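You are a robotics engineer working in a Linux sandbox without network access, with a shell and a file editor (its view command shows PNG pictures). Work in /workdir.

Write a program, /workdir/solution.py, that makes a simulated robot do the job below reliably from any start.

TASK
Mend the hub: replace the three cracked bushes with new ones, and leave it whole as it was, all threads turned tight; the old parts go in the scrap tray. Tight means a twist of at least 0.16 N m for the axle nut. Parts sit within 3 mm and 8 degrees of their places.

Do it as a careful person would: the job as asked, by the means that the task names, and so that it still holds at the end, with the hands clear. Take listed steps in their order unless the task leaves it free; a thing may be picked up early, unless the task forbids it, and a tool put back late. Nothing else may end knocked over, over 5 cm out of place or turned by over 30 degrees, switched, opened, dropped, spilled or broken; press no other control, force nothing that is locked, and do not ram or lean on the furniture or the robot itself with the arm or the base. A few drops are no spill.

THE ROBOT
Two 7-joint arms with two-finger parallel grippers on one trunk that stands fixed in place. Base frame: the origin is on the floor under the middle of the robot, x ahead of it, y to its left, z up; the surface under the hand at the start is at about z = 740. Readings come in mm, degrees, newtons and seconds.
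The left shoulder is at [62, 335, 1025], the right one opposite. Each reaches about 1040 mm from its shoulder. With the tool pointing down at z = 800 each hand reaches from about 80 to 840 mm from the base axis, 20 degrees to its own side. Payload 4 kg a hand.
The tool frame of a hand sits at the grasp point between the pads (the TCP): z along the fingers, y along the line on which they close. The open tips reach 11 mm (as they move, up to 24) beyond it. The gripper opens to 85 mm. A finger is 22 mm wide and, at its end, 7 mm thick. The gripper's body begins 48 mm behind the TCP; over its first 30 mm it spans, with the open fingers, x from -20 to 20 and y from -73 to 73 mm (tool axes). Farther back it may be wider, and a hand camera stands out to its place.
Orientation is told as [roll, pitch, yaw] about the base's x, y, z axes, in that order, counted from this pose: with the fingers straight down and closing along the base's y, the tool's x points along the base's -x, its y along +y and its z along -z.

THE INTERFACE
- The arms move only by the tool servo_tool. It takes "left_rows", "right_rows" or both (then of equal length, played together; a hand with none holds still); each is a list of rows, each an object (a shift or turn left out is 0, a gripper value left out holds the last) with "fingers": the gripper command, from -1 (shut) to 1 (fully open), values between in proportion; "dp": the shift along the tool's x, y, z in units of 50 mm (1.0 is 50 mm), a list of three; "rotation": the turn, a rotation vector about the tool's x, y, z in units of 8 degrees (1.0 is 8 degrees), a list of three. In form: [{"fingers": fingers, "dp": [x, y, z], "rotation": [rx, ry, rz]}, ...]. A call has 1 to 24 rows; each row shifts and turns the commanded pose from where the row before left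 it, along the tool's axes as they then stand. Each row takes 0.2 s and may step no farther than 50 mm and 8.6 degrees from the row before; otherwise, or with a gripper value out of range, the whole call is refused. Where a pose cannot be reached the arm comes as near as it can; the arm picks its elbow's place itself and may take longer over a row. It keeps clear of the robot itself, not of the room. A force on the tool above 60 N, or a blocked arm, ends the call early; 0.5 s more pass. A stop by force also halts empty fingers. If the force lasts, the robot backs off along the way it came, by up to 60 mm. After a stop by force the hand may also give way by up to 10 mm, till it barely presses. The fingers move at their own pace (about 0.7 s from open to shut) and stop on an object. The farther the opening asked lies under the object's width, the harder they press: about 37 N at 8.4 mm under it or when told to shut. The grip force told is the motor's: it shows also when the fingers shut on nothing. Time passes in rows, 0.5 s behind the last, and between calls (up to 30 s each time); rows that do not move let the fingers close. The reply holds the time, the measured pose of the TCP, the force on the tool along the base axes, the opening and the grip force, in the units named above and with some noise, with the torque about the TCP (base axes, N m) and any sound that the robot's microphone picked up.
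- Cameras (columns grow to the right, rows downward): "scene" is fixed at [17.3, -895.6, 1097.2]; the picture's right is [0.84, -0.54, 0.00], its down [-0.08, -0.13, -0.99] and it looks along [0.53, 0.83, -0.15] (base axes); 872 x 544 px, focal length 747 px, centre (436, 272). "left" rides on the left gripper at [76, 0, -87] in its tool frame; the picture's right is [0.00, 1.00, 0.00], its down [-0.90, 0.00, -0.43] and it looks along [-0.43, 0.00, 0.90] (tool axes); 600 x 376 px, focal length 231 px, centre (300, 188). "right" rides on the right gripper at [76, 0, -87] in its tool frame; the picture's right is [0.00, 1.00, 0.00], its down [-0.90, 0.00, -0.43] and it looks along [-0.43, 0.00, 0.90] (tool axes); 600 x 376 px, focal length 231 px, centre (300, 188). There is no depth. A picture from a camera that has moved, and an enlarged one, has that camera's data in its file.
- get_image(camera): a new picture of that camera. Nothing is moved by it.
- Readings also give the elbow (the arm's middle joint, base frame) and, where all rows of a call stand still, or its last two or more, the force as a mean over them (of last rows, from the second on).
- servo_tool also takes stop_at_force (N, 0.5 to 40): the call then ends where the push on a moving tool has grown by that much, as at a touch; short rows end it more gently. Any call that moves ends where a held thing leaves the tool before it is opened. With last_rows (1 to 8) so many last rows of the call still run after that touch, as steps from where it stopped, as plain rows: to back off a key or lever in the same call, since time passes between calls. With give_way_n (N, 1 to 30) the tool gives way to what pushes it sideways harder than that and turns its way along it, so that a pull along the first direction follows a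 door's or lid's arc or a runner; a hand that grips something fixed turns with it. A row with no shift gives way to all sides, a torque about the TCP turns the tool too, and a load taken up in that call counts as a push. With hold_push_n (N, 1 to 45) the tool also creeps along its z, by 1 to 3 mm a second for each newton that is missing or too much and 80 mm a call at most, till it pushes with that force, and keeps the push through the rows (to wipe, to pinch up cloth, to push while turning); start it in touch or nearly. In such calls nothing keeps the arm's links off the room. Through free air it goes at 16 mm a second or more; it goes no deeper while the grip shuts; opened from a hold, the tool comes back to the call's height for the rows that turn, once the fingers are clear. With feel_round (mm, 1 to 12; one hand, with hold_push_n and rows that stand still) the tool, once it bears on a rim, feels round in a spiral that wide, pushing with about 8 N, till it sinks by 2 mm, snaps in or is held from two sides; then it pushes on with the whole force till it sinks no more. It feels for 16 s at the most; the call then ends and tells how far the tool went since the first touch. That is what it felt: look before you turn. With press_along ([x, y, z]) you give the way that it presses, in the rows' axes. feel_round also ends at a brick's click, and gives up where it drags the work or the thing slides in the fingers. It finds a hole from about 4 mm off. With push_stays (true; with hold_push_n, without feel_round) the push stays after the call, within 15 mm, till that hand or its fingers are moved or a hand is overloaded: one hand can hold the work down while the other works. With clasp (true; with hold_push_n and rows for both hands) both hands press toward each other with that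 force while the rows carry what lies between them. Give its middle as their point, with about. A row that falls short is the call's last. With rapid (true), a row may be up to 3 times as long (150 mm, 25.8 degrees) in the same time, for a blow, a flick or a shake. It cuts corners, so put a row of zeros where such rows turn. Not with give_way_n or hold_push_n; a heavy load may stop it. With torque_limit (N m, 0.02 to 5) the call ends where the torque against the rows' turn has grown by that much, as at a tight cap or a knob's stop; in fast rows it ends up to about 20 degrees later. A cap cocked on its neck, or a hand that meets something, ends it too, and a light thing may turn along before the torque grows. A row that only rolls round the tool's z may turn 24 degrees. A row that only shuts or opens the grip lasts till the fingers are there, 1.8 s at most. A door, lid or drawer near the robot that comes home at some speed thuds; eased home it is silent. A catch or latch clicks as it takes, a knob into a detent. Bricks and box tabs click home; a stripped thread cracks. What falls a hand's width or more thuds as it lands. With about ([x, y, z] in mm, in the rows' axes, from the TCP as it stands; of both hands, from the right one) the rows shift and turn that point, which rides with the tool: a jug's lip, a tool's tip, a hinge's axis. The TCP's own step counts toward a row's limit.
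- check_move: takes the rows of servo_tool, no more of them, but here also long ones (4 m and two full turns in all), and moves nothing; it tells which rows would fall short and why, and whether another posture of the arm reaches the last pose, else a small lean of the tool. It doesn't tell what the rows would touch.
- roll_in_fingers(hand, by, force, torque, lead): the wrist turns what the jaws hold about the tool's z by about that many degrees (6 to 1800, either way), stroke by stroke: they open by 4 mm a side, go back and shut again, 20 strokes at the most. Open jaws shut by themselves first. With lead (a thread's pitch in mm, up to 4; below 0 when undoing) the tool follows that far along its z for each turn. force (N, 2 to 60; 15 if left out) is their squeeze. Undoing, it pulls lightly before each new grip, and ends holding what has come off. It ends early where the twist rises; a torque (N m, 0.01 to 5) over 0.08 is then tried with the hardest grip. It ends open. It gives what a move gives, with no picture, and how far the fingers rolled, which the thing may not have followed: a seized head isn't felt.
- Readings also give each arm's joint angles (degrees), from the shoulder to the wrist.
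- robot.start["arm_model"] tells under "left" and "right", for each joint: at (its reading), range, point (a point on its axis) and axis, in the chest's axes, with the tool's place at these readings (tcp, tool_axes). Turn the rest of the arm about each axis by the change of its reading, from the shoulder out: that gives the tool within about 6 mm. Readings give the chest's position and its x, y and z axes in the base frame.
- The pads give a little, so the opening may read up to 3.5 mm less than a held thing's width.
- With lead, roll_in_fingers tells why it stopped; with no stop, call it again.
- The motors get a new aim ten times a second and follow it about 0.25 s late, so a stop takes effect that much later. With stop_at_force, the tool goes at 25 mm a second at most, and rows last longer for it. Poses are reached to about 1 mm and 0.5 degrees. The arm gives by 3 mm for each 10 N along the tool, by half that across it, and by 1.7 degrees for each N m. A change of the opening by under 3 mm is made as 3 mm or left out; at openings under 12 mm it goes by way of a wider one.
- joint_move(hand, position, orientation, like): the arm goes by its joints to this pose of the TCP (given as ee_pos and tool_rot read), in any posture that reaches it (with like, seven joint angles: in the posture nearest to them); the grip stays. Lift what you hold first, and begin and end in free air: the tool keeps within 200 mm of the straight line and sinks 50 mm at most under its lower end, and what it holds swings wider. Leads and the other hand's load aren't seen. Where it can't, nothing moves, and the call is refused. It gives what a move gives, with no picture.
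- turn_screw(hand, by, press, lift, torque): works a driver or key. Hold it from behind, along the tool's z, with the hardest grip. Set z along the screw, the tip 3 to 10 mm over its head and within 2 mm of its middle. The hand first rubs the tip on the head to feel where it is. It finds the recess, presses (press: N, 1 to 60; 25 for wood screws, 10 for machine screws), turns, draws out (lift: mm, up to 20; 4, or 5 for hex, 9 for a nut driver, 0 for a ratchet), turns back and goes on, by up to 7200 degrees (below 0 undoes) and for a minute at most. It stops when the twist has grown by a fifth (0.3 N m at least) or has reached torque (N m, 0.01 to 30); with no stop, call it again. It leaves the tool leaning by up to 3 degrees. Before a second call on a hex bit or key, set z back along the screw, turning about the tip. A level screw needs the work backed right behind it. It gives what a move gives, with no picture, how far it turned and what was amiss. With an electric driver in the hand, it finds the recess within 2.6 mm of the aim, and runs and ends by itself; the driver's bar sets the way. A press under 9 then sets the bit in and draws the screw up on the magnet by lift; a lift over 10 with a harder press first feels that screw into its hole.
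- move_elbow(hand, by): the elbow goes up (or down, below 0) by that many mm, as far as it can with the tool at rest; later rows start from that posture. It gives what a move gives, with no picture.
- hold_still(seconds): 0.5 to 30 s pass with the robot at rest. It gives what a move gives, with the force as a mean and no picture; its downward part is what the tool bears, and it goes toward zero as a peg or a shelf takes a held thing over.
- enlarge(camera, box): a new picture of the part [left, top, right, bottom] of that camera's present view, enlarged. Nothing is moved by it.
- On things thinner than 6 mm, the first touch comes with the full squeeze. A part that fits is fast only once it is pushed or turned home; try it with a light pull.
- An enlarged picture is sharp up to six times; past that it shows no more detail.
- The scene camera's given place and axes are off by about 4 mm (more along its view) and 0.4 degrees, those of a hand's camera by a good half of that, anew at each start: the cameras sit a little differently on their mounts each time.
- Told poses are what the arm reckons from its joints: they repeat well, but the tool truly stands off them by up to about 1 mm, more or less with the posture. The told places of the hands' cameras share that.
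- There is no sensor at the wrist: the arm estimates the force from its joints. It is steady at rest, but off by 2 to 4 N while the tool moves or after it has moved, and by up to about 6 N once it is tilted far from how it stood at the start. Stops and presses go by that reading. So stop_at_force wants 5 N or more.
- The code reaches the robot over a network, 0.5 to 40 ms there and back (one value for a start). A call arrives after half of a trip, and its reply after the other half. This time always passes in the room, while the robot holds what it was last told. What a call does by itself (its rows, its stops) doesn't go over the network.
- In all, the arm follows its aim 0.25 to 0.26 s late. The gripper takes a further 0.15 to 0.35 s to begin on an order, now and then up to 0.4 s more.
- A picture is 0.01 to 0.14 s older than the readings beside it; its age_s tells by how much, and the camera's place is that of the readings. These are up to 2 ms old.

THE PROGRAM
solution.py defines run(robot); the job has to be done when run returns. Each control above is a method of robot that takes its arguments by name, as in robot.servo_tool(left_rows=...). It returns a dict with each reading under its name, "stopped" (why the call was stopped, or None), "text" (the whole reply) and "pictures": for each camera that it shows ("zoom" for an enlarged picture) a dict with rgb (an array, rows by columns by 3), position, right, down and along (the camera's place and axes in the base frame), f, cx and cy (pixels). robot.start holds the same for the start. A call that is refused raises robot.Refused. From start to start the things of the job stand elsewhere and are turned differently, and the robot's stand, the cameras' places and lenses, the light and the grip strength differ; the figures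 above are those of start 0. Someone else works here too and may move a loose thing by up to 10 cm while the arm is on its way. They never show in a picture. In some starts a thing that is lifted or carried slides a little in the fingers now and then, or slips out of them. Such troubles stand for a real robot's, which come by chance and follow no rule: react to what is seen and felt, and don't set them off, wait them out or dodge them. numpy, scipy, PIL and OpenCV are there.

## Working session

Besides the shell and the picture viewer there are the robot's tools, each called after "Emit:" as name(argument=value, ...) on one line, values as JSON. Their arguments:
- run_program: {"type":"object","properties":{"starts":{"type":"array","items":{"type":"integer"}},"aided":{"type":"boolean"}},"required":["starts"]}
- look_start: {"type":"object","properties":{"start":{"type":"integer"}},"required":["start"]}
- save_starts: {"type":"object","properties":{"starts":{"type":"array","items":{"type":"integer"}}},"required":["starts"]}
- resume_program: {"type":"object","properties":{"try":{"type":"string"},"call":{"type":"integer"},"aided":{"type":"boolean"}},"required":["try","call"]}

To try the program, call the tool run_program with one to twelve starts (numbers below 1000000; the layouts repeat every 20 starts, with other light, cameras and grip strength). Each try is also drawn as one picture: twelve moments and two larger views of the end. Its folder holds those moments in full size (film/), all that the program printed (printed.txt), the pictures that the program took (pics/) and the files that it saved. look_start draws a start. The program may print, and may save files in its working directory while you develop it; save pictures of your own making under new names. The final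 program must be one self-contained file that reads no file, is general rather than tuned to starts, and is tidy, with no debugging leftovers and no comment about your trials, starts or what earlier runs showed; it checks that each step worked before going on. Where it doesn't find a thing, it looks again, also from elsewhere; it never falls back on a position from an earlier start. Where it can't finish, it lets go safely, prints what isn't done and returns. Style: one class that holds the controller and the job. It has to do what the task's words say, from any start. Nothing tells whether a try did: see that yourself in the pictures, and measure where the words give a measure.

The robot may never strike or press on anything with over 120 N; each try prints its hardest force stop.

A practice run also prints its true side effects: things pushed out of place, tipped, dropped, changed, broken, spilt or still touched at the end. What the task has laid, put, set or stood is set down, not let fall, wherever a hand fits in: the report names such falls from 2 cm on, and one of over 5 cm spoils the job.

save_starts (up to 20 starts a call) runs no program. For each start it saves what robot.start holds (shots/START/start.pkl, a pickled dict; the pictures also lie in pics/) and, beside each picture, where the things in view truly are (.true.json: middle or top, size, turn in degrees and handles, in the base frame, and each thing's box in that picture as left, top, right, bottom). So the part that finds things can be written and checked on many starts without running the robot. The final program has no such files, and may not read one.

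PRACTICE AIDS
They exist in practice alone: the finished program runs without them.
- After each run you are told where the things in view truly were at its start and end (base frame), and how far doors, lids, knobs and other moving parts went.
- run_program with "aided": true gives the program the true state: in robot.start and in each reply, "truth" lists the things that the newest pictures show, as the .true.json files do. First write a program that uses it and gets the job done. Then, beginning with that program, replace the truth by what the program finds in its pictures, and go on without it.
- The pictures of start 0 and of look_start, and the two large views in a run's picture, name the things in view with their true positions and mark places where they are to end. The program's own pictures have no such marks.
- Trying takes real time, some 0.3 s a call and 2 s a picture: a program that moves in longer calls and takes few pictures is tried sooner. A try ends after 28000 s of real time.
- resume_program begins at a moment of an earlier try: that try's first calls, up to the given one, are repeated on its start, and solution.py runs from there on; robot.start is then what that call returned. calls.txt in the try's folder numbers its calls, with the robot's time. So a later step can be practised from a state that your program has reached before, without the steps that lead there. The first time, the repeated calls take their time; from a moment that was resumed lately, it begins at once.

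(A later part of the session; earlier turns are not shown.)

Emit:
run_program(starts=[310,311,312,313,314,315,316,317,318,319,302,306], aided=true)

```text
start 310: the program ran to its end; ended at 329 s after 173 calls; force stops 0; side effects: none; picture: runs/047_start310/film.png
truly, at the start (base frame, mm): damper bush middle [467.0, 163.0, 765.0], turned -168.0 degrees; damper bush middle [553.0, 148.0, 765.0], turned 95.0 degrees; damper bush middle [575.0, 89.0, 765.0], turned 151.0 degrees; sprocket carrier middle [453.0, -95.0, 844.0], turned -90.0 degrees; axle collar middle [453.0, -95.0, 876.0], turned -90.0 degrees; thick washer middle [453.0, -95.0, 886.0], turned -90.0 degrees; axle nut middle [453.0, -95.0, 894.0], turned -90.0 degrees; cracked bush middle [482.0, -66.0, 825.0], turned -90.0 degrees; cracked bush middle [424.0, -66.0, 825.0], turned -90.0 degrees; scrap top [333.0, 100.0, 756.0], turned -90.0 degrees; scrap tray middle [333.0, 100.0, 767.0], turned -90.0 degrees; rear hub middle [453.0, -95.0, 828.0], turned -90.0 degrees; rear hub board middle [428.0, -95.0, 750.0], turned -90.0 degrees; rear hub leaflet middle [744.0, -21.0, 873.0], turned -92.0 degrees
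truly, at the end (base frame, mm): damper bush middle [467.0, 163.0, 765.0], turned -168.0 degrees; damper bush middle [553.0, 148.0, 765.0], turned 95.0 degrees; damper bush middle [575.0, 89.0, 765.0], turned 152.0 degrees; damper bush middle [425.0, -124.0, 825.0], turned -90.0 degrees; sprocket carrier middle [495.0, -317.0, 776.0], turned -90.0 degrees; axle collar middle [327.0, -2.0, 760.0], turned -120.0 degrees; thick washer middle [417.0, -225.0, 754.0], turned 30.0 degrees; axle nut middle [305.0, -49.0, 758.0], turned 161.0 degrees; cracked bush middle [483.0, -124.0, 825.0], turned -90.0 degrees; cracked bush middle [334.0, 64.0, 769.0], turned -45.0 degrees; cracked bush middle [423.0, -68.0, 834.0], turned -89.0 degrees; scrap top [333.0, 100.0, 756.0], turned -90.0 degrees; rear hub middle [454.0, -95.0, 828.0], turned -90.0 degrees; rear hub board middle [428.0, -95.0, 750.0], turned -90.0 degrees; scrap tray middle [333.0, 100.0, 767.0], turned -90.0 degrees; rear hub leaflet middle [744.0, -21.0, 873.0], turned -92.0 degrees
Trying to scrap cracked bush 2: the cracked bush left the fingers (injected) # 150
Trying to scrap cracked bush 2: the arm fell short # 155
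Trying to scrap cracked bush 2: the arm fell short # 159
Trying to scrap cracked bush 2: the arm fell short # 163
Trying to scrap cracked bush 2: the arm fell short # 167
Trying to scrap cracked bush 2: the arm fell short # 171
Not done: scrap cracked bush 2; scrap cracked bush 3; fit new bush 1; fit new bush 2; fit new bush 3; put the carrier back; put the collar back; put the washer back; tighten the nut; see cracked bush 1 in the tray; see cracked bush 2 in the tray; see cracked bush 3 in the tray # 173
end call 173 t 328.6 real 313 # 173

start 311: the program ran to its end; ended at 930 s after 491 calls; force stops 0; side effects: none; picture: runs/047_start311/film.png
truly, at the start (base frame, mm): damper bush middle [630.0, 34.0, 765.0], turned 178.0 degrees; damper bush middle [502.0, 87.0, 765.0], turned -26.0 degrees; damper bush middle [390.0, -132.0, 765.0], turned -5.0 degrees; sprocket carrier middle [503.0, -145.0, 844.0], turned -90.0 degrees; axle collar middle [503.0, -145.0, 876.0], turned -90.0 degrees; thick washer middle [503.0, -145.0, 886.0], turned -90.0 degrees; axle nut middle [503.0, -145.0, 894.0], turned -90.0 degrees; scrap top [383.0, 50.0, 756.0], turned -90.0 degrees; scrap tray middle [383.0, 50.0, 767.0], turned -90.0 degrees; rear hub middle [503.0, -145.0, 828.0], turned -90.0 degrees; rear hub board middle [478.0, -145.0, 750.0], turned -90.0 degrees; rear hub leaflet middle [765.0, -119.0, 873.0], turned -88.0 degrees
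truly, at the end (base frame, mm): damper bush middle [630.0, 34.0, 765.0], turned 178.0 degrees; damper bush middle [503.0, 87.0, 765.0], turned -26.0 degrees; damper bush middle [390.0, -132.0, 765.0], turned -5.0 degrees; damper bush middle [475.0, -174.0, 825.0], turned -90.0 degrees; sprocket carrier middle [417.0, -267.0, 783.0], turned -149.0 degrees; axle collar middle [351.0, -89.0, 760.0], turned -90.0 degrees; thick washer middle [429.0, -385.0, 754.0], turned -91.0 degrees; axle nut middle [437.0, -280.0, 758.0], turned 123.0 degrees; cracked bush middle [533.0, -174.0, 825.0], turned -90.0 degrees; cracked bush middle [533.0, -116.0, 825.0], turned -90.0 degrees; cracked bush middle [475.0, -116.0, 825.0], turned -90.0 degrees; scrap top [383.0, 50.0, 756.0], turned -90.0 degrees; rear hub middle [504.0, -145.0, 828.0], turned -90.0 degrees; rear hub board middle [478.0, -145.0, 750.0], turned -90.0 degrees; scrap tray middle [383.0, 50.0, 767.0], turned -90.0 degrees; rear hub leaflet middle [765.0, -119.0, 873.0], turned -88.0 degrees
Trying to take the carrier off: the carrier left the fingers (injected) # 110
Trying to take the carrier off: the carrier is not to be found # 189
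Trying to take the carrier off: the carrier is not to be found # 264
Trying to take the carrier off: the carrier is not to be found # 339
Trying to take the carrier off: the carrier is not to be found # 415
Trying to take the carrier off: the carrier is not to be found # 490
Not done: take the carrier off; inspect the bushes; scrap cracked bush 1; scrap cracked bush 2; scrap cracked bush 3; fit new bush 1; fit new bush 2; fit new bush 3; put the carrier back; put the collar back; put the washer back; tighten the nut; see cracked bush 1 in the tray; see cracked bush 2 in the tray; see cracked bush 3 in the tray # 491
end call 491 t 929.9 real 1555 # 491

start 312: the program ran to its end; ended at 260 s after 151 calls; force stops 0; side effects: none; picture: runs/047_start312/film.png
truly, at the start (base frame, mm): damper bush middle [611.0, 160.0, 765.0], turned 132.0 degrees; damper bush middle [534.0, 89.0, 765.0], turned 61.0 degrees; damper bush middle [616.0, 33.0, 765.0], turned -46.0 degrees; sprocket carrier middle [503.0, -45.0, 844.0], turned -90.0 degrees; axle collar middle [503.0, -45.0, 876.0], turned -90.0 degrees; thick washer middle [503.0, -45.0, 886.0], turned -90.0 degrees; axle nut middle [503.0, -45.0, 894.0], turned -90.0 degrees; cracked bush middle [532.0, -16.0, 825.0], turned -90.0 degrees; cracked bush middle [474.0, -16.0, 825.0], turned -90.0 degrees; scrap top [383.0, 150.0, 756.0], turned -90.0 degrees; rear hub middle [503.0, -45.0, 828.0], turned -90.0 degrees; rear hub board middle [478.0, -45.0, 750.0], turned -90.0 degrees; scrap tray middle [383.0, 150.0, 767.0], turned -90.0 degrees
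truly, at the end (base frame, mm): damper bush middle [611.0, 160.0, 765.0], turned 132.0 degrees; damper bush middle [534.0, 89.0, 765.0], turned 61.0 degrees; damper bush middle [616.0, 33.0, 765.0], turned -46.0 degrees; sprocket carrier middle [503.0, -45.0, 844.0], turned -90.0 degrees; axle collar middle [503.0, -45.0, 876.0], turned -90.0 degrees; thick washer middle [502.0, -81.0, 849.0], turned -75.0 degrees; axle nut middle [382.0, -147.0, 758.0], turned 148.0 degrees; cracked bush middle [532.0, -16.0, 825.0], turned -90.0 degrees; cracked bush middle [474.0, -16.0, 825.0], turned -90.0 degrees; scrap top [383.0, 150.0, 756.0], turned -90.0 degrees; rear hub middle [503.0, -45.0, 828.0], turned -90.0 degrees; rear hub board middle [478.0, -45.0, 750.0], turned -90.0 degrees; scrap tray middle [383.0, 150.0, 767.0], turned -90.0 degrees; rear hub leaflet middle [797.0, -28.0, 873.0], turned -96.0 degrees
Trying to lay the nut aside: the nut left the fingers (injected) # 52
Trying to lay the washer aside: the washer left the fingers (injected) # 98
Trying to lay the washer aside: the fingers missed the washer # 119
Trying to lay the washer aside: the fingers missed the washer # 127
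Trying to lay the washer aside: the fingers missed the washer # 134
Trying to lay the washer aside: the fingers missed the washer # 142
Trying to lay the washer aside: the fingers missed the washer # 149
Not done: lay the washer aside; lay the collar aside; take the carrier off; inspect the bushes; scrap cracked bush 1; scrap cracked bush 2; scrap cracked bush 3; fit new bush 1; fit new bush 2; fit new bush 3; put the carrier back; put the collar back; put the washer back; tighten the nut; see cracked bush 1 in the tray; see cracked bush 2 in the tray; see cracked bush 3 in the tray # 151
end call 151 t 259.6 real 326 # 151

start 313: the program ran to its end; ended at 878 s after 469 calls; force stops 0; side effects: none; picture: runs/047_start313/film.png
truly, at the start (base frame, mm): damper bush middle [423.0, 131.0, 765.0], turned -112.0 degrees; damper bush middle [497.0, 216.0, 754.0], turned 1.0 degrees; damper bush middle [460.0, 18.0, 765.0], turned -43.0 degrees; sprocket carrier middle [453.0, -95.0, 844.0], turned -90.0 degrees; axle collar middle [453.0, -95.0, 876.0], turned -90.0 degrees; thick washer middle [453.0, -95.0, 886.0], turned -90.0 degrees; axle nut middle [453.0, -95.0, 894.0], turned -90.0 degrees; cracked bush middle [482.0, -66.0, 825.0], turned -90.0 degrees; cracked bush middle [424.0, -66.0, 825.0], turned -90.0 degrees; scrap top [333.0, 100.0, 756.0], turned -90.0 degrees; rear hub middle [453.0, -95.0, 828.0], turned -90.0 degrees; scrap tray middle [333.0, 100.0, 767.0], turned -90.0 degrees; rear hub board middle [428.0, -95.0, 750.0], turned -90.0 degrees; rear hub leaflet middle [722.0, -85.0, 873.0], turned -91.0 degrees
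truly, at the end (base frame, mm): damper bush middle [423.0, 131.0, 765.0], turned -112.0 degrees; damper bush middle [497.0, 216.0, 754.0], turned 1.0 degrees; damper bush middle [460.0, 18.0, 765.0], turned -43.0 degrees; damper bush middle [424.0, -123.0, 825.0], turned -89.0 degrees; sprocket carrier middle [435.0, -327.0, 776.0], turned 121.0 degrees; axle collar middle [558.0, -199.0, 760.0], turned 166.0 degrees; thick washer middle [334.0, -14.0, 754.0], turned -89.0 degrees; axle nut middle [307.0, -54.0, 758.0], turned 161.0 degrees; cracked bush middle [482.0, -123.0, 826.0], turned -90.0 degrees; cracked bush middle [481.0, -65.0, 825.0], turned -90.0 degrees; cracked bush middle [423.0, -65.0, 825.0], turned -90.0 degrees; scrap top [333.0, 100.0, 756.0], turned -90.0 degrees; rear hub middle [453.0, -94.0, 828.0], turned -90.0 degrees; rear hub board middle [428.0, -95.0, 750.0], turned -90.0 degrees; scrap tray middle [333.0, 100.0, 767.0], turned -90.0 degrees; rear hub leaflet middle [722.0, -85.0, 873.0], turned -91.0 degrees
Trying to lay the collar aside: the collar left the fingers (injected) # 88
Trying to take the carrier off: the carrier left the fingers (injected) # 120
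Trying to take the carrier off: the carrier is not to be found # 191
Trying to take the carrier off: the carrier is not to be found # 259
Trying to take the carrier off: the carrier is not to be found # 327
Trying to take the carrier off: the carrier is not to be found # 397
Trying to take the carrier off: the carrier is not to be found # 468
Not done: take the carrier off; inspect the bushes; scrap cracked bush 1; scrap cracked bush 2; scrap cracked bush 3; fit new bush 1; fit new bush 2; fit new bush 3; put the carrier back; put the collar back; put the washer back; tighten the nut; see cracked bush 1 in the tray; see cracked bush 2 in the tray; see cracked bush 3 in the tray # 469
end call 469 t 878.4 real 1476 # 469

start 314: the program ran to its end; ended at 834 s after 498 calls; force stops 0; side effects: none; picture: runs/047_start314/film.png
truly, at the start (base frame, mm): damper bush middle [553.0, 67.0, 765.0], turned 88.0 degrees; damper bush middle [487.0, 219.0, 765.0], turned -112.0 degrees; damper bush middle [615.0, -26.0, 765.0], turned -111.0 degrees; sprocket carrier middle [503.0, -45.0, 844.0], turned -90.0 degrees; axle collar middle [503.0, -45.0, 876.0], turned -90.0 degrees; thick washer middle [503.0, -45.0, 886.0], turned -90.0 degrees; axle nut middle [503.0, -45.0, 894.0], turned -90.0 degrees; scrap top [426.0, 101.0, 756.0], turned 8.0 degrees; scrap tray middle [426.0, 101.0, 767.0], turned 8.0 degrees; rear hub middle [503.0, -45.0, 828.0], turned -90.0 degrees
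truly, at the end (base frame, mm): damper bush middle [533.0, -16.0, 825.0], turned -161.0 degrees; damper bush middle [533.0, -73.0, 825.0], turned -99.0 degrees; damper bush middle [475.0, -16.0, 825.0], turned -177.0 degrees; sprocket carrier middle [504.0, -45.0, 844.0], turned -90.0 degrees; axle collar middle [504.0, -44.0, 876.0], turned -120.0 degrees; thick washer middle [504.0, -45.0, 886.0], turned -104.0 degrees; axle nut middle [504.0, -45.0, 894.0], turned 122.0 degrees; cracked bush middle [427.0, 101.0, 769.0], turned -74.0 degrees; cracked bush middle [391.0, 96.0, 769.0], turned -120.0 degrees; cracked bush middle [463.0, 107.0, 769.0], turned -15.0 degrees; scrap top [427.0, 101.0, 756.0], turned 8.0 degrees; rear hub middle [504.0, -45.0, 828.0], turned -90.0 degrees; rear hub board middle [478.0, -45.0, 750.0], turned -90.0 degrees; scrap tray middle [427.0, 101.0, 767.0], turned 8.0 degrees; rear hub leaflet middle [779.0, -27.0, 873.0], turned -92.0 degrees; blue work shirt middle [604.0, 498.0, 788.0], its own corners (two of the hem, then the upper outer ends) [[623.0, 590.0, 748.0], [620.0, 482.0, 746.0], [502.0, 610.0, 756.0], [681.0, 548.0, 745.0]], the middle of its top edge [542.0, 400.0, 748.0], 12% lying open
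Trying to fit new bush 1: the new bush left the fingers (injected) # 211
Trying to fit new bush 2: the new bush left the fingers (injected) # 286
Trying to fit new bush 3: the new bush left the fingers (injected) # 346
The hub is mended. # 498
end call 498 t 833.8 real 875 # 498

start 315: the program ran to its end; ended at 775 s after 470 calls; force stops 0; side effects: none; picture: runs/047_start315/film.png
truly, at the start (base frame, mm): damper bush middle [692.0, 162.0, 754.0], turned 0.0 degrees; damper bush middle [721.0, -178.0, 765.0], turned -160.0 degrees; damper bush middle [633.0, 152.0, 753.0], turned 74.0 degrees; sprocket carrier middle [603.0, -145.0, 844.0], turned -90.0 degrees; axle collar middle [603.0, -145.0, 876.0], turned -90.0 degrees; thick washer middle [603.0, -145.0, 886.0], turned -90.0 degrees; axle nut middle [603.0, -145.0, 894.0], turned -90.0 degrees; scrap top [507.0, 32.0, 756.0], turned -38.0 degrees; rear hub middle [603.0, -145.0, 828.0], turned -90.0 degrees; rear hub board middle [578.0, -145.0, 750.0], turned -90.0 degrees; scrap tray middle [507.0, 32.0, 767.0], turned -38.0 degrees
truly, at the end (base frame, mm): damper bush middle [574.0, -116.0, 825.0], turned -79.0 degrees; damper bush middle [632.0, -174.0, 825.0], turned 73.0 degrees; sprocket carrier middle [603.0, -145.0, 844.0], turned -90.0 degrees; thick washer middle [603.0, -145.0, 886.0], turned -91.0 degrees; axle nut middle [603.0, -145.0, 894.0], turned 110.0 degrees; cracked bush middle [508.0, 32.0, 769.0], turned -90.0 degrees; cracked bush middle [479.0, 55.0, 769.0], turned 0.0 degrees; cracked bush middle [535.0, 10.0, 769.0], turned -90.0 degrees; scrap top [507.0, 32.0, 756.0], turned -38.0 degrees; rear hub middle [603.0, -145.0, 828.0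], turned -90.0 degrees; rear hub board middle [578.0, -145.0, 750.0], turned -90.0 degrees; scrap tray middle [507.0, 32.0, 767.0], turned -38.0 degrees; rear hub leaflet middle [872.0, -59.0, 873.0], turned -93.0 degrees
Trying to lay the nut aside: the nut left the fingers (injected) # 52
Trying to fit new bush 2: the new bush left the fingers (injected) # 293
The hub is mended. # 470
end call 470 t 775.0 real 824 # 470

start 316: the program ran to its end; ended at 755 s after 455 calls; force stops 0; side effects: none; picture: runs/047_start316/film.png
truly, at the start (base frame, mm): damper bush middle [564.0, -132.0, 765.0], turned 178.0 degrees; damper bush middle [416.0, 174.0, 765.0], turned 171.0 degrees; damper bush middle [565.0, 128.0, 765.0], turned -28.0 degrees; sprocket carrier middle [453.0, -95.0, 844.0], turned -90.0 degrees; axle collar middle [453.0, -95.0, 876.0], turned -90.0 degrees; thick washer middle [453.0, -95.0, 886.0], turned -90.0 degrees; axle nut middle [453.0, -95.0, 894.0], turned -90.0 degrees; scrap top [333.0, 100.0, 756.0], turned -90.0 degrees; rear hub middle [453.0, -95.0, 828.0], turned -90.0 degrees; scrap tray middle [333.0, 100.0, 767.0], turned -90.0 degrees; rear hub board middle [428.0, -95.0, 750.0], turned -90.0 degrees
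truly, at the end (base frame, mm): damper bush middle [482.0, -66.0, 825.0], turned 88.0 degrees; damper bush middle [424.0, -66.0, 825.0], turned -114.0 degrees; damper bush middle [481.0, -124.0, 825.0], turned -27.0 degrees; sprocket carrier middle [453.0, -95.0, 844.0], turned -90.0 degrees; axle collar middle [452.0, -95.0, 876.0], turned -88.0 degrees; thick washer middle [452.0, -95.0, 886.0], turned -167.0 degrees; axle nut middle [452.0, -95.0, 894.0], turned 131.0 degrees; cracked bush middle [332.0, 99.0, 769.0], turned -135.0 degrees; cracked bush middle [333.0, 140.0, 769.0], turned -30.0 degrees; cracked bush middle [327.0, 66.0, 769.0], turned -104.0 degrees; scrap top [333.0, 100.0, 756.0], turned -90.0 degrees; rear hub middle [452.0, -95.0, 828.0], turned -90.0 degrees; rear hub board middle [428.0, -95.0, 750.0], turned -90.0 degrees; scrap tray middle [333.0, 100.0, 767.0], turned -90.0 degrees; blue work shirt middle [524.0, 428.0, 788.0], its own corners (two of the hem, then the upper outer ends) [[497.0, 519.0, 748.0], [544.0, 422.0, 746.0], [380.0, 481.0, 756.0], [569.0, 508.0, 745.0]], the middle of its top edge [513.0, 313.0, 748.0], 12% lying open; rear hub leaflet middle [735.0, -135.0, 873.0], turned -83.0 degrees
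Trying to scrap cracked bush 2: the cracked bush left the fingers (injected) # 152
Trying to put the carrier back: the carrier left the fingers (injected) # 280
Trying to put the collar back: the collar left the fingers (injected) # 312
Trying to put the washer back: the washer left the fingers (injected) # 353
Trying to put the washer back: the fingers missed the washer # 377
The hub is mended. # 455
end call 455 t 755.1 real 795 # 455

start 317: the program ran to its end; ended at 650 s after 380 calls; force stops 0; side effects: none; picture: runs/047_start317/film.png
truly, at the start (base frame, mm): damper bush middle [629.0, -43.0, 765.0], turned -158.0 degrees; damper bush middle [560.0, 23.0, 765.0], turned 178.0 degrees; damper bush middle [578.0, 122.0, 765.0], turned -144.0 degrees; sprocket carrier middle [503.0, -145.0, 844.0], turned -90.0 degrees; axle collar middle [503.0, -145.0, 876.0], turned -90.0 degrees; thick washer middle [503.0, -145.0, 886.0], turned -90.0 degrees; axle nut middle [503.0, -145.0, 894.0], turned -90.0 degrees; scrap top [383.0, 50.0, 756.0], turned -90.0 degrees; rear hub middle [503.0, -145.0, 828.0], turned -90.0 degrees; rear hub board middle [478.0, -145.0, 750.0], turned -90.0 degrees; scrap tray middle [383.0, 50.0, 767.0], turned -90.0 degrees
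truly, at the end (base frame, mm): damper bush middle [532.0, -175.0, 825.0], turned -172.0 degrees; damper bush middle [532.0, -116.0, 825.0], turned -122.0 degrees; damper bush middle [474.0, -116.0, 825.0], turned -143.0 degrees; sprocket carrier middle [503.0, -145.0, 844.0], turned -90.0 degrees; axle collar middle [502.0, -145.0, 876.0], turned -90.0 degrees; thick washer middle [503.0, -145.0, 886.0], turned -121.0 degrees; axle nut middle [503.0, -146.0, 894.0], turned 107.0 degrees; cracked bush middle [383.0, 50.0, 769.0], turned -135.0 degrees; cracked bush middle [382.0, 85.0, 769.0], turned -30.0 degrees; cracked bush middle [383.0, 14.0, 769.0], turned -116.0 degrees; scrap top [383.0, 50.0, 756.0], turned -90.0 degrees; rear hub middle [503.0, -146.0, 828.0], turned -90.0 degrees; rear hub board middle [478.0, -146.0, 750.0], turned -90.0 degrees; scrap tray middle [383.0, 50.0, 767.0], turned -90.0 degrees; rear hub leaflet middle [785.0, -154.0, 873.0], turned -95.0 degrees
Trying to scrap cracked bush 2: the cracked bush left the fingers (injected) # 150
The hub is mended. # 380
end call 380 t 649.5 real 689 # 380

start 318: the program ran to its end; ended at 933 s after 676 calls; force stops 0; side effects: none; picture: runs/047_start318/film.png
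truly, at the start (base frame, mm): damper bush middle [607.0, 91.0, 765.0], turned -14.0 degrees; damper bush middle [490.0, 164.0, 754.0], turned 179.0 degrees; damper bush middle [580.0, 165.0, 754.0], turned 179.0 degrees; sprocket carrier middle [503.0, -145.0, 844.0], turned -90.0 degrees; axle collar middle [503.0, -145.0, 876.0], turned -90.0 degrees; thick washer middle [503.0, -145.0, 886.0], turned -90.0 degrees; axle nut middle [503.0, -145.0, 894.0], turned -90.0 degrees; scrap top [383.0, 50.0, 756.0], turned -90.0 degrees; rear hub middle [503.0, -145.0, 828.0], turned -90.0 degrees; rear hub board middle [478.0, -145.0, 750.0], turned -90.0 degrees; scrap tray middle [383.0, 50.0, 767.0], turned -90.0 degrees
truly, at the end (base frame, mm): damper bush middle [533.0, -116.0, 825.0], turned 46.0 degrees; damper bush middle [532.0, -175.0, 825.0], turned -66.0 degrees; damper bush middle [474.0, -116.0, 825.0], turned 173.0 degrees; sprocket carrier middle [504.0, -145.0, 844.0], turned -90.0 degrees; axle collar middle [504.0, -146.0, 876.0], turned -79.0 degrees; thick washer middle [504.0, -145.0, 886.0], turned -104.0 degrees; axle nut middle [427.0, -292.0, 758.0], turned -107.0 degrees; cracked bush middle [382.0, 49.0, 769.0], turned -120.0 degrees; cracked bush middle [384.0, 13.0, 769.0], turned -45.0 degrees; cracked bush middle [383.0, 85.0, 769.0], turned 142.0 degrees; scrap top [383.0, 50.0, 756.0], turned -90.0 degrees; rear hub middle [503.0, -145.0, 828.0], turned -90.0 degrees; rear hub board middle [478.0, -145.0, 750.0], turned -90.0 degrees; scrap tray middle [383.0, 50.0, 767.0], turned -90.0 degrees; rear hub leaflet middle [778.0, -62.0, 873.0], turned -97.0 degrees
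Trying to lay the collar aside: the collar left the fingers (injected) # 92
Trying to scrap cracked bush 2: the cracked bush left the fingers (injected) # 185
Trying to fit new bush 2: the new bush left the fingers (injected) # 303
Trying to put the washer back: the washer left the fingers (injected) # 412
Trying to tighten the nut: the nut left the fingers (injected) # 441
Trying to tighten the nut: the nut left the fingers # 453
Trying to tighten the nut: the fingers missed the nut # 501
Trying to tighten the nut: the fingers missed the nut # 529
Trying to tighten the nut: the fingers missed the nut # 590
Trying to tighten the nut: the fingers missed the nut # 675
Not done: tighten the nut; see cracked bush 1 in the tray; see cracked bush 2 in the tray; see cracked bush 3 in the tray # 676
end call 676 t 932.7 real 1005 # 676

start 319: the program ran to its end; ended at 310 s after 200 calls; force stops 0; side effects: rh worn is still touched; picture: runs/047_start319/film.png
truly, at the start (base frame, mm): damper bush middle [431.0, 204.0, 754.0], turned -2.0 degrees; damper bush middle [537.0, 23.0, 765.0], turned 145.0 degrees; damper bush middle [584.0, -12.0, 765.0], turned 180.0 degrees; sprocket carrier middle [453.0, -95.0, 844.0], turned -90.0 degrees; axle collar middle [453.0, -95.0, 876.0], turned -90.0 degrees; thick washer middle [453.0, -95.0, 886.0], turned -90.0 degrees; axle nut middle [453.0, -95.0, 894.0], turned -90.0 degrees; cracked bush middle [482.0, -66.0, 825.0], turned -90.0 degrees; cracked bush middle [424.0, -66.0, 825.0], turned -90.0 degrees; scrap top [333.0, 100.0, 756.0], turned -90.0 degrees; scrap tray middle [333.0, 100.0, 767.0], turned -90.0 degrees; rear hub middle [453.0, -95.0, 828.0], turned -90.0 degrees; rear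 hub board middle [428.0, -95.0, 750.0], turned -90.0 degrees
truly, at the end (base frame, mm): damper bush middle [431.0, 204.0, 754.0], turned -2.0 degrees; damper bush middle [537.0, 23.0, 765.0], turned 145.0 degrees; damper bush middle [584.0, -12.0, 765.0], turned 180.0 degrees; damper bush middle [424.0, -124.0, 825.0], turned -90.0 degrees; sprocket carrier middle [488.0, -295.0, 776.0], turned -90.0 degrees; axle collar middle [335.0, -4.0, 760.0], turned 131.0 degrees; thick washer middle [435.0, 61.0, 754.0], turned -90.0 degrees; axle nut middle [313.0, -49.0, 758.0], turned 176.0 degrees; cracked bush middle [482.0, -124.0, 825.0], turned -90.0 degrees; cracked bush middle [396.0, -93.0, 1046.0], turned -56.0 degrees; cracked bush middle [424.0, -66.0, 825.0], turned -90.0 degrees; scrap top [333.0, 100.0, 756.0], turned -90.0 degrees; rear hub middle [453.0, -95.0, 828.0], turned -90.0 degrees; rear hub board middle [428.0, -95.0, 750.0], turned -90.0 degrees; scrap tray middle [333.0, 100.0, 767.0], turned -90.0 degrees; rear hub leaflet middle [751.0, -115.0, 873.0], turned -95.0 degrees
Trying to lay the collar aside: the collar left the fingers (injected) # 90
Trying to take the carrier off: the carrier left the fingers (injected) # 137
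Trying to scrap cracked bush 1: the cracked bush left the fingers (injected) # 166
Trying to scrap cracked bush 1: the arm fell short # 183
Trying to scrap cracked bush 1: it found no way there; nothing moved # 184
Trying to scrap cracked bush 1: the arm fell short # 185
Trying to scrap cracked bush 1: it found no way there; nothing moved # 186
Trying to scrap cracked bush 1: the arm fell short # 187
Trying to let go: row 1 steps farther than a row can; nothing moved # 188
Trying to let go: it found no way there; nothing moved # 189
Trying to let go: the arm fell short # 190
Trying to let go: it found no way there; nothing moved # 191
Trying to let go: the arm fell short # 192
Trying to let go: it found no way there; nothing moved # 193
The cracked bush is still in the fingers. # 193
Not done: scrap cracked bush 1; scrap cracked bush 2; scrap cracked bush 3; fit new bush 1; fit new bush 2; fit new bush 3; put the carrier back; put the collar back; put the washer back; tighten the nut; see cracked bush 1 in the tray; see cracked bush 2 in the tray; see cracked bush 3 in the tray # 194
end call 194 t 310.3 real 339 # 194

start 302: the program ran to its end; ended at 841 s after 536 calls; force stops 0; side effects: rh worn was dropped, not set down; picture: runs/047_start302/film.png
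truly, at the start (base frame, mm): damper bush middle [514.0, 161.0, 753.0], turned 132.0 degrees; damper bush middle [571.0, 78.0, 765.0], turned -46.0 degrees; damper bush middle [556.0, -24.0, 765.0], turned -36.0 degrees; sprocket carrier middle [503.0, -145.0, 844.0], turned -90.0 degrees; axle collar middle [503.0, -145.0, 876.0], turned -90.0 degrees; thick washer middle [503.0, -145.0, 886.0], turned -90.0 degrees; axle nut middle [503.0, -145.0, 894.0], turned -90.0 degrees; scrap top [408.0, 5.0, 756.0], turned -7.0 degrees; rear hub middle [503.0, -145.0, 828.0], turned -90.0 degrees; scrap tray middle [408.0, 5.0, 767.0], turned -7.0 degrees; rear hub board middle [478.0, -145.0, 750.0], turned -90.0 degrees
truly, at the end (base frame, mm): damper bush middle [532.0, -174.0, 825.0], turned 97.0 degrees; damper bush middle [474.0, -117.0, 825.0], turned -124.0 degrees; damper bush middle [532.0, -116.0, 825.0], turned 25.0 degrees; sprocket carrier middle [503.0, -145.0, 844.0], turned -90.0 degrees; axle collar middle [503.0, -145.0, 876.0], turned -113.0 degrees; thick washer middle [503.0, -145.0, 886.0], turned -96.0 degrees; axle nut middle [503.0, -146.0, 894.0], turned 86.0 degrees; cracked bush middle [429.0, -27.0, 769.0], turned -89.0 degrees; cracked bush middle [372.0, 9.0, 769.0], turned -126.0 degrees; cracked bush middle [443.0, 1.0, 769.0], turned -30.0 degrees; scrap top [408.0, 5.0, 756.0], turned -6.0 degrees; rear hub middle [503.0, -146.0, 828.0], turned -90.0 degrees; rear hub board middle [478.0, -145.0, 750.0], turned -90.0 degrees; scrap tray middle [408.0, 5.0, 767.0], turned -6.0 degrees; rear hub leaflet middle [803.0, -186.0, 873.0], turned -101.0 degrees
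Trying to lay the collar aside: the collar left the fingers (injected) # 87
Trying to take the carrier off: the carrier left the fingers (injected) # 119
Trying to take the carrier off: the carrier left the fingers # 146
Trying to scrap cracked bush 3: the cracked bush left the fingers (injected) # 225
Trying to fit new bush 2: the new bush left the fingers # 286
Trying to fit new bush 3: the new bush left the fingers (injected) # 320
Trying to put the washer back: the washer left the fingers # 413
Trying to put the washer back: the washer left the fingers (injected) # 440
Trying to tighten the nut: the nut left the fingers # 480
Trying to tighten the nut: the nut left the fingers # 487
Trying to tighten the nut: the nut left the fingers (injected) # 499
The hub is mended. # 536
end call 536 t 840.8 real 939 # 536

start 306: the program ran to its end; ended at 908 s after 491 calls; force stops 0; side effects: none; picture: runs/047_start306/film.png
truly, at the start (base frame, mm): damper bush middle [574.0, 20.0, 765.0], turned 16.0 degrees; damper bush middle [343.0, 23.0, 765.0], turned -99.0 degrees; damper bush middle [491.0, 189.0, 765.0], turned 125.0 degrees; sprocket carrier middle [453.0, 5.0, 844.0], turned -90.0 degrees; axle collar middle [453.0, 5.0, 876.0], turned -90.0 degrees; thick washer middle [453.0, 5.0, 886.0], turned -90.0 degrees; axle nut middle [453.0, 5.0, 894.0], turned -90.0 degrees; cracked bush middle [482.0, 34.0, 825.0], turned -90.0 degrees; cracked bush middle [424.0, 34.0, 825.0], turned -90.0 degrees; scrap top [333.0, 200.0, 756.0], turned -90.0 degrees; scrap tray middle [333.0, 200.0, 767.0], turned -90.0 degrees; rear hub middle [453.0, 5.0, 828.0], turned -90.0 degrees; rear hub board middle [428.0, 5.0, 750.0], turned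 -90.0 degrees
truly, at the end (base frame, mm): damper bush middle [574.0, 20.0, 765.0], turned 16.0 degrees; damper bush middle [343.0, 23.0, 765.0], turned -99.0 degrees; damper bush middle [491.0, 189.0, 765.0], turned 125.0 degrees; damper bush middle [424.0, -24.0, 825.0], turned -90.0 degrees; sprocket carrier middle [498.0, -269.0, 776.0], turned 66.0 degrees; axle collar middle [294.0, 61.0, 760.0], turned -63.0 degrees; thick washer middle [320.0, -66.0, 754.0], turned -90.0 degrees; axle nut middle [365.0, -118.0, 758.0], turned 96.0 degrees; cracked bush middle [482.0, -24.0, 825.0], turned -90.0 degrees; cracked bush middle [482.0, 34.0, 825.0], turned -90.0 degrees; cracked bush middle [424.0, 34.0, 825.0], turned -90.0 degrees; scrap top [333.0, 200.0, 756.0], turned -90.0 degrees; rear hub middle [453.0, 5.0, 828.0], turned -90.0 degrees; rear hub board middle [428.0, 5.0, 750.0], turned -90.0 degrees; scrap tray middle [333.0, 200.0, 767.0], turned -90.0 degrees; blue work shirt middle [518.0, 543.0, 788.0], its own corners (two of the hem, then the upper outer ends) [[511.0, 637.0, 748.0], [537.0, 532.0, 746.0], [389.0, 625.0, 756.0], [579.0, 611.0, 745.0]], the middle of its top edge [483.0, 432.0, 748.0], 12% lying open
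Trying to lay the collar aside: the collar left the fingers (injected) # 86
Trying to take the carrier off: the carrier left the fingers (injected) # 137
Trying to take the carrier off: the carrier is not to be found # 204
Trying to take the carrier off: the carrier is not to be found # 278
Trying to take the carrier off: the carrier is not to be found # 349
Trying to take the carrier off: the carrier is not to be found # 420
Trying to take the carrier off: the carrier is not to be found # 490
Not done: take the carrier off; inspect the bushes; scrap cracked bush 1; scrap cracked bush 2; scrap cracked bush 3; fit new bush 1; fit new bush 2; fit new bush 3; put the carrier back; put the collar back; put the washer back; tighten the nut; see cracked bush 1 in the tray; see cracked bush 2 in the tray; see cracked bush 3 in the tray # 491
end call 491 t 908.5 real 1523 # 491
```

```bash
cd /workdir/runs; cat > ../dev/tr.sh <<'E'
#!/bin/bash
awk -v a=$2 -v b=$3 '$1 ~ /^[0-9]+$/ {p=($1>=a && $1<=b)} p' /workdir/runs/$1/trace.txt | sed 's/servo_tool //; s/stop_at_force/saf/' | cut -c1-${4:-190}
E
cat > ../dev/dv.sh <<'E'
#!/bin/bash
grep -v "spot#\|sightings\|fit#" /workdir/runs/$1/dev.txt | sed -n "/^== $2 /,\$p" | cut -c1-170 | head -${3:-20}
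E
chmod +x ../dev/*.sh; ../dev/dv.sh 047_start310 9 8; ../dev/tr.sh 047_start310 150 159; ../dev/dv.sh 047_start319 8 8;  ../dev/tr.sh 047_start319 175 187
```

```text
== 9 scrap cracked bush 2 call 141 t 242.4 real 268
      measure#144 hover_over cracked bush [426.0, -66.7, 824.5] tilt 0 even 0.79 | err [1.0, -0.7, -0.5] ttilt 0
  DROP cracked bush [426.0, -65.9, 885.4] width 0.0
Trying to scrap cracked bush 2: the cracked bush left the fingers (injected)
      measure#152 hover_over cracked bush [424.7, -68.3, 832.8] tilt 16 even 0.76 | err [1.7, -0.3, -1.2] ttilt 16
Trying to scrap cracked bush 2: the arm fell short
Trying to scrap cracked bush 2: the arm fell short
Trying to scrap cracked bush 2: the arm fell short
150 1 [] t 253.5 p [426.0, -65.9, 885.4] r [-0.1, 0.1, -60.1] F [-0.6, 0.4, -0.6] w 0.0 J [-1, 45, -61, 98, 43, 64, 46]  
151 1 [] t 254.7 p [426.5, -66.9, 885.4] r [-0.1, 0.1, -60.1] F [-0.1, 0.8, -0.1] w 40.0 J [-1, 45, -61, 98, 43, 64, 46]  
      settle goal [426.0, -66.7, 885.6, -60.1, 0.0] err [0.5, -0.2, -0.2] [0.0, 0.1, -0.0]
153 1 [] t 256.7 p [425.5, -66.9, 906.5] r [0.0, 0.1, -60.1] F [-1.0, 0.7, -1.4] w 40.0 J [-1, 43, -63, 96, 41, 67, 48]  
      travel goal [426.0, -66.7, 906.0, -60.1, 0.0] err [-0.5, -0.2, 0.5] [0.1, 0.0, -0.0]
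154 23 [] t 261.9 p [429.2, -61.6, 941.5] r [0.0, 27.4, 178.0] F [0.9, 1.9, -1.9] w 40.0 J [35, 18, -19, 115, 46, 40, -88]  
155 23 [] t 267.3 p [431.1, -57.5, 938.9] r [-0.1, 51.3, 72.0] F [0.5, 0.5, -0.2] w 40.0 J [60, 64, 36, 46, 0, 117, -138]  
156 3 [] t 268.0 p [431.8, -57.5, 944.6] r [-0.5, 51.0, 72.1] F [0.4, 0.1, -0.5] w 40.0 J [61, 64, 40, 46, -2, 118, -135]  
157 joint_move 0 [('hand', 'right'), ('position', [420.0, -150.0, 1090.0]), ('orientation', [0, 0, -180.0]), ('like', [26.571422330116675, 25.0, 0.0, 90.0, 0.0, 65.0, -26.57142233011666])] t
158 14 [] t 277.7 p [426.8, -103.4, 1014.5] r [-0.1, 27.2, 118.2] F [1.2, 0.1, 0.1] w 40.0 J [53, 24, 6, 89, 24, 78, -117]  
159 14 [] t 280.9 p [431.1, -67.2, 953.0] r [0.2, 49.3, 69.0] F [-0.2, 1.3, 1.2] w 40.0 J [58, 61, 33, 48, 0, 118, -140]  
== 8 scrap cracked bush 1 call 157 t 252.1 real 288
      measure#159 hover_over cracked bush [480.5, -65.8, 824.3] tilt 0 even 0.72 | err [-1.5, 0.2, -0.7] ttilt 0
  DROP cracked bush [480.7, -65.7, 885.4] width 0.0
Trying to scrap cracked bush 1: the cracked bush left the fingers (injected)
      measure#168 hover_over cracked bush [481.6, -68.0, 832.7] tilt 20 even 0.74 | err [-1.4, 0.0, -1.3] ttilt 20
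Trying to scrap cracked bush 1: the arm fell short
Trying to scrap cracked bush 1: it found no way there; nothing moved
Trying to scrap cracked bush 1: the arm fell short
175 2 [] t 279.2 p [474.9, -58.3, 885.6] r [0.4, 55.0, 122.4] F [-2.2, -3.0, -0.5] w 28.0 J [57, 53, -5, 81, 50, 85, -142]  
      pick_up goal [474.5, -56.7, 885.1, -237.8, 55.0] err [0.4, -1.6, 0.5] [-0.1, 0.2, -0.2]
176 2 [] t 280.3 p [474.7, -57.5, 937.8] r [0.3, 55.0, 122.4] F [-0.5, -2.9, -1.8] w 28.0 J [57, 48, -5, 79, 49, 89, -137]  
      travel goal [474.5, -56.7, 938.5, -237.8, 55.0] err [0.2, -0.8, -0.7] [-0.1, 0.1, -0.1]
177 14 [] t 283.6 p [444.0, 97.7, 902.1] r [0.4, 55.0, -147.4] F [-0.3, 0.4, -1.3] w 28.0 J [49, 35, -14, 126, 136, 44, -156]  
178 14 [] t 287.0 p [339.3, 124.8, 860.3] r [0.0, 55.1, -57.7] F [-1.5, 2.3, 1.1] w 28.0 J [-2, 64, -56, 99, 167, -34, -78]  
      settle goal [339.8, 125.6, 860.9, -57.8, 55.0] err [-0.5, -0.8, -0.6] [0.1, 0.1, 0.1]
180 13 [] t 290.3 p [368.9, 14.9, 964.9] r [0.0, 34.0, -118.5] F [-1.2, 1.2, -1.6] w 28.0 J [29, 10, -12, 124, 146, -16, -130]  
181 13 [] t 296.2 p [398.5, -94.1, 1067.3] r [0.2, 13.1, -179.9] F [-2.7, 0.4, -1.0] w 28.0 J [102, 39, 108, 98, 142, -82, -173]  
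      settle goal [397.4, -93.6, 1067.4, -180.0, 13.0] err [1.1, -0.5, -0.1] [-0.2, -0.1, 0.1]
183 21 [] t 298.8 p [381.6, -53.1, 1008.2] r [-0.3, 23.6, 157.8] F [-1.9, -1.7, -1.9] w 28.0 J [89, 86, 145, 104, 111, -117, -175]  
184 2 [] t 299.7 p [381.9, -52.8, 1010.1] r [0.1, 23.4, 158.0] F [-2.5, -1.6, -1.5] w 28.0 J [88, 86, 145, 103, 112, -118, -175]  
      recover goal [381.6, -53.1, 1010.0, -202.1, 23.6] err [0.3, 0.3, 0.1] [-0.0, 0.2, 0.0]
185 8 [] t 300.6 p [379.0, -47.6, 1003.8] r [0.0, 24.8, 158.9] F [-2.4, -0.2, -1.3] w 28.0 J [89, 88, 146, 104, 110, -118, -175]  
186 2 [] t 301.5 p [379.3, -47.3, 1010.6] r [0.0, 24.9, 158.9] F [-1.7, -1.4, -1.7] w 28.0 J [90, 86, 145, 104, 111, -117, -176]  
      recover goal [379.0, -47.6, 1010.0, -201.1, 24.8] err [0.3, 0.3, 0.6] [-0.0, -0.1, -0.0]
187 7 [] t 302.3 p [375.8, -41.4, 1003.2] r [-0.1, 26.4, 159.7] F [-0.8, -1.3, -0.7] w 28.0 J [90, 89, 147, 105, 110, -118, -175]  
```

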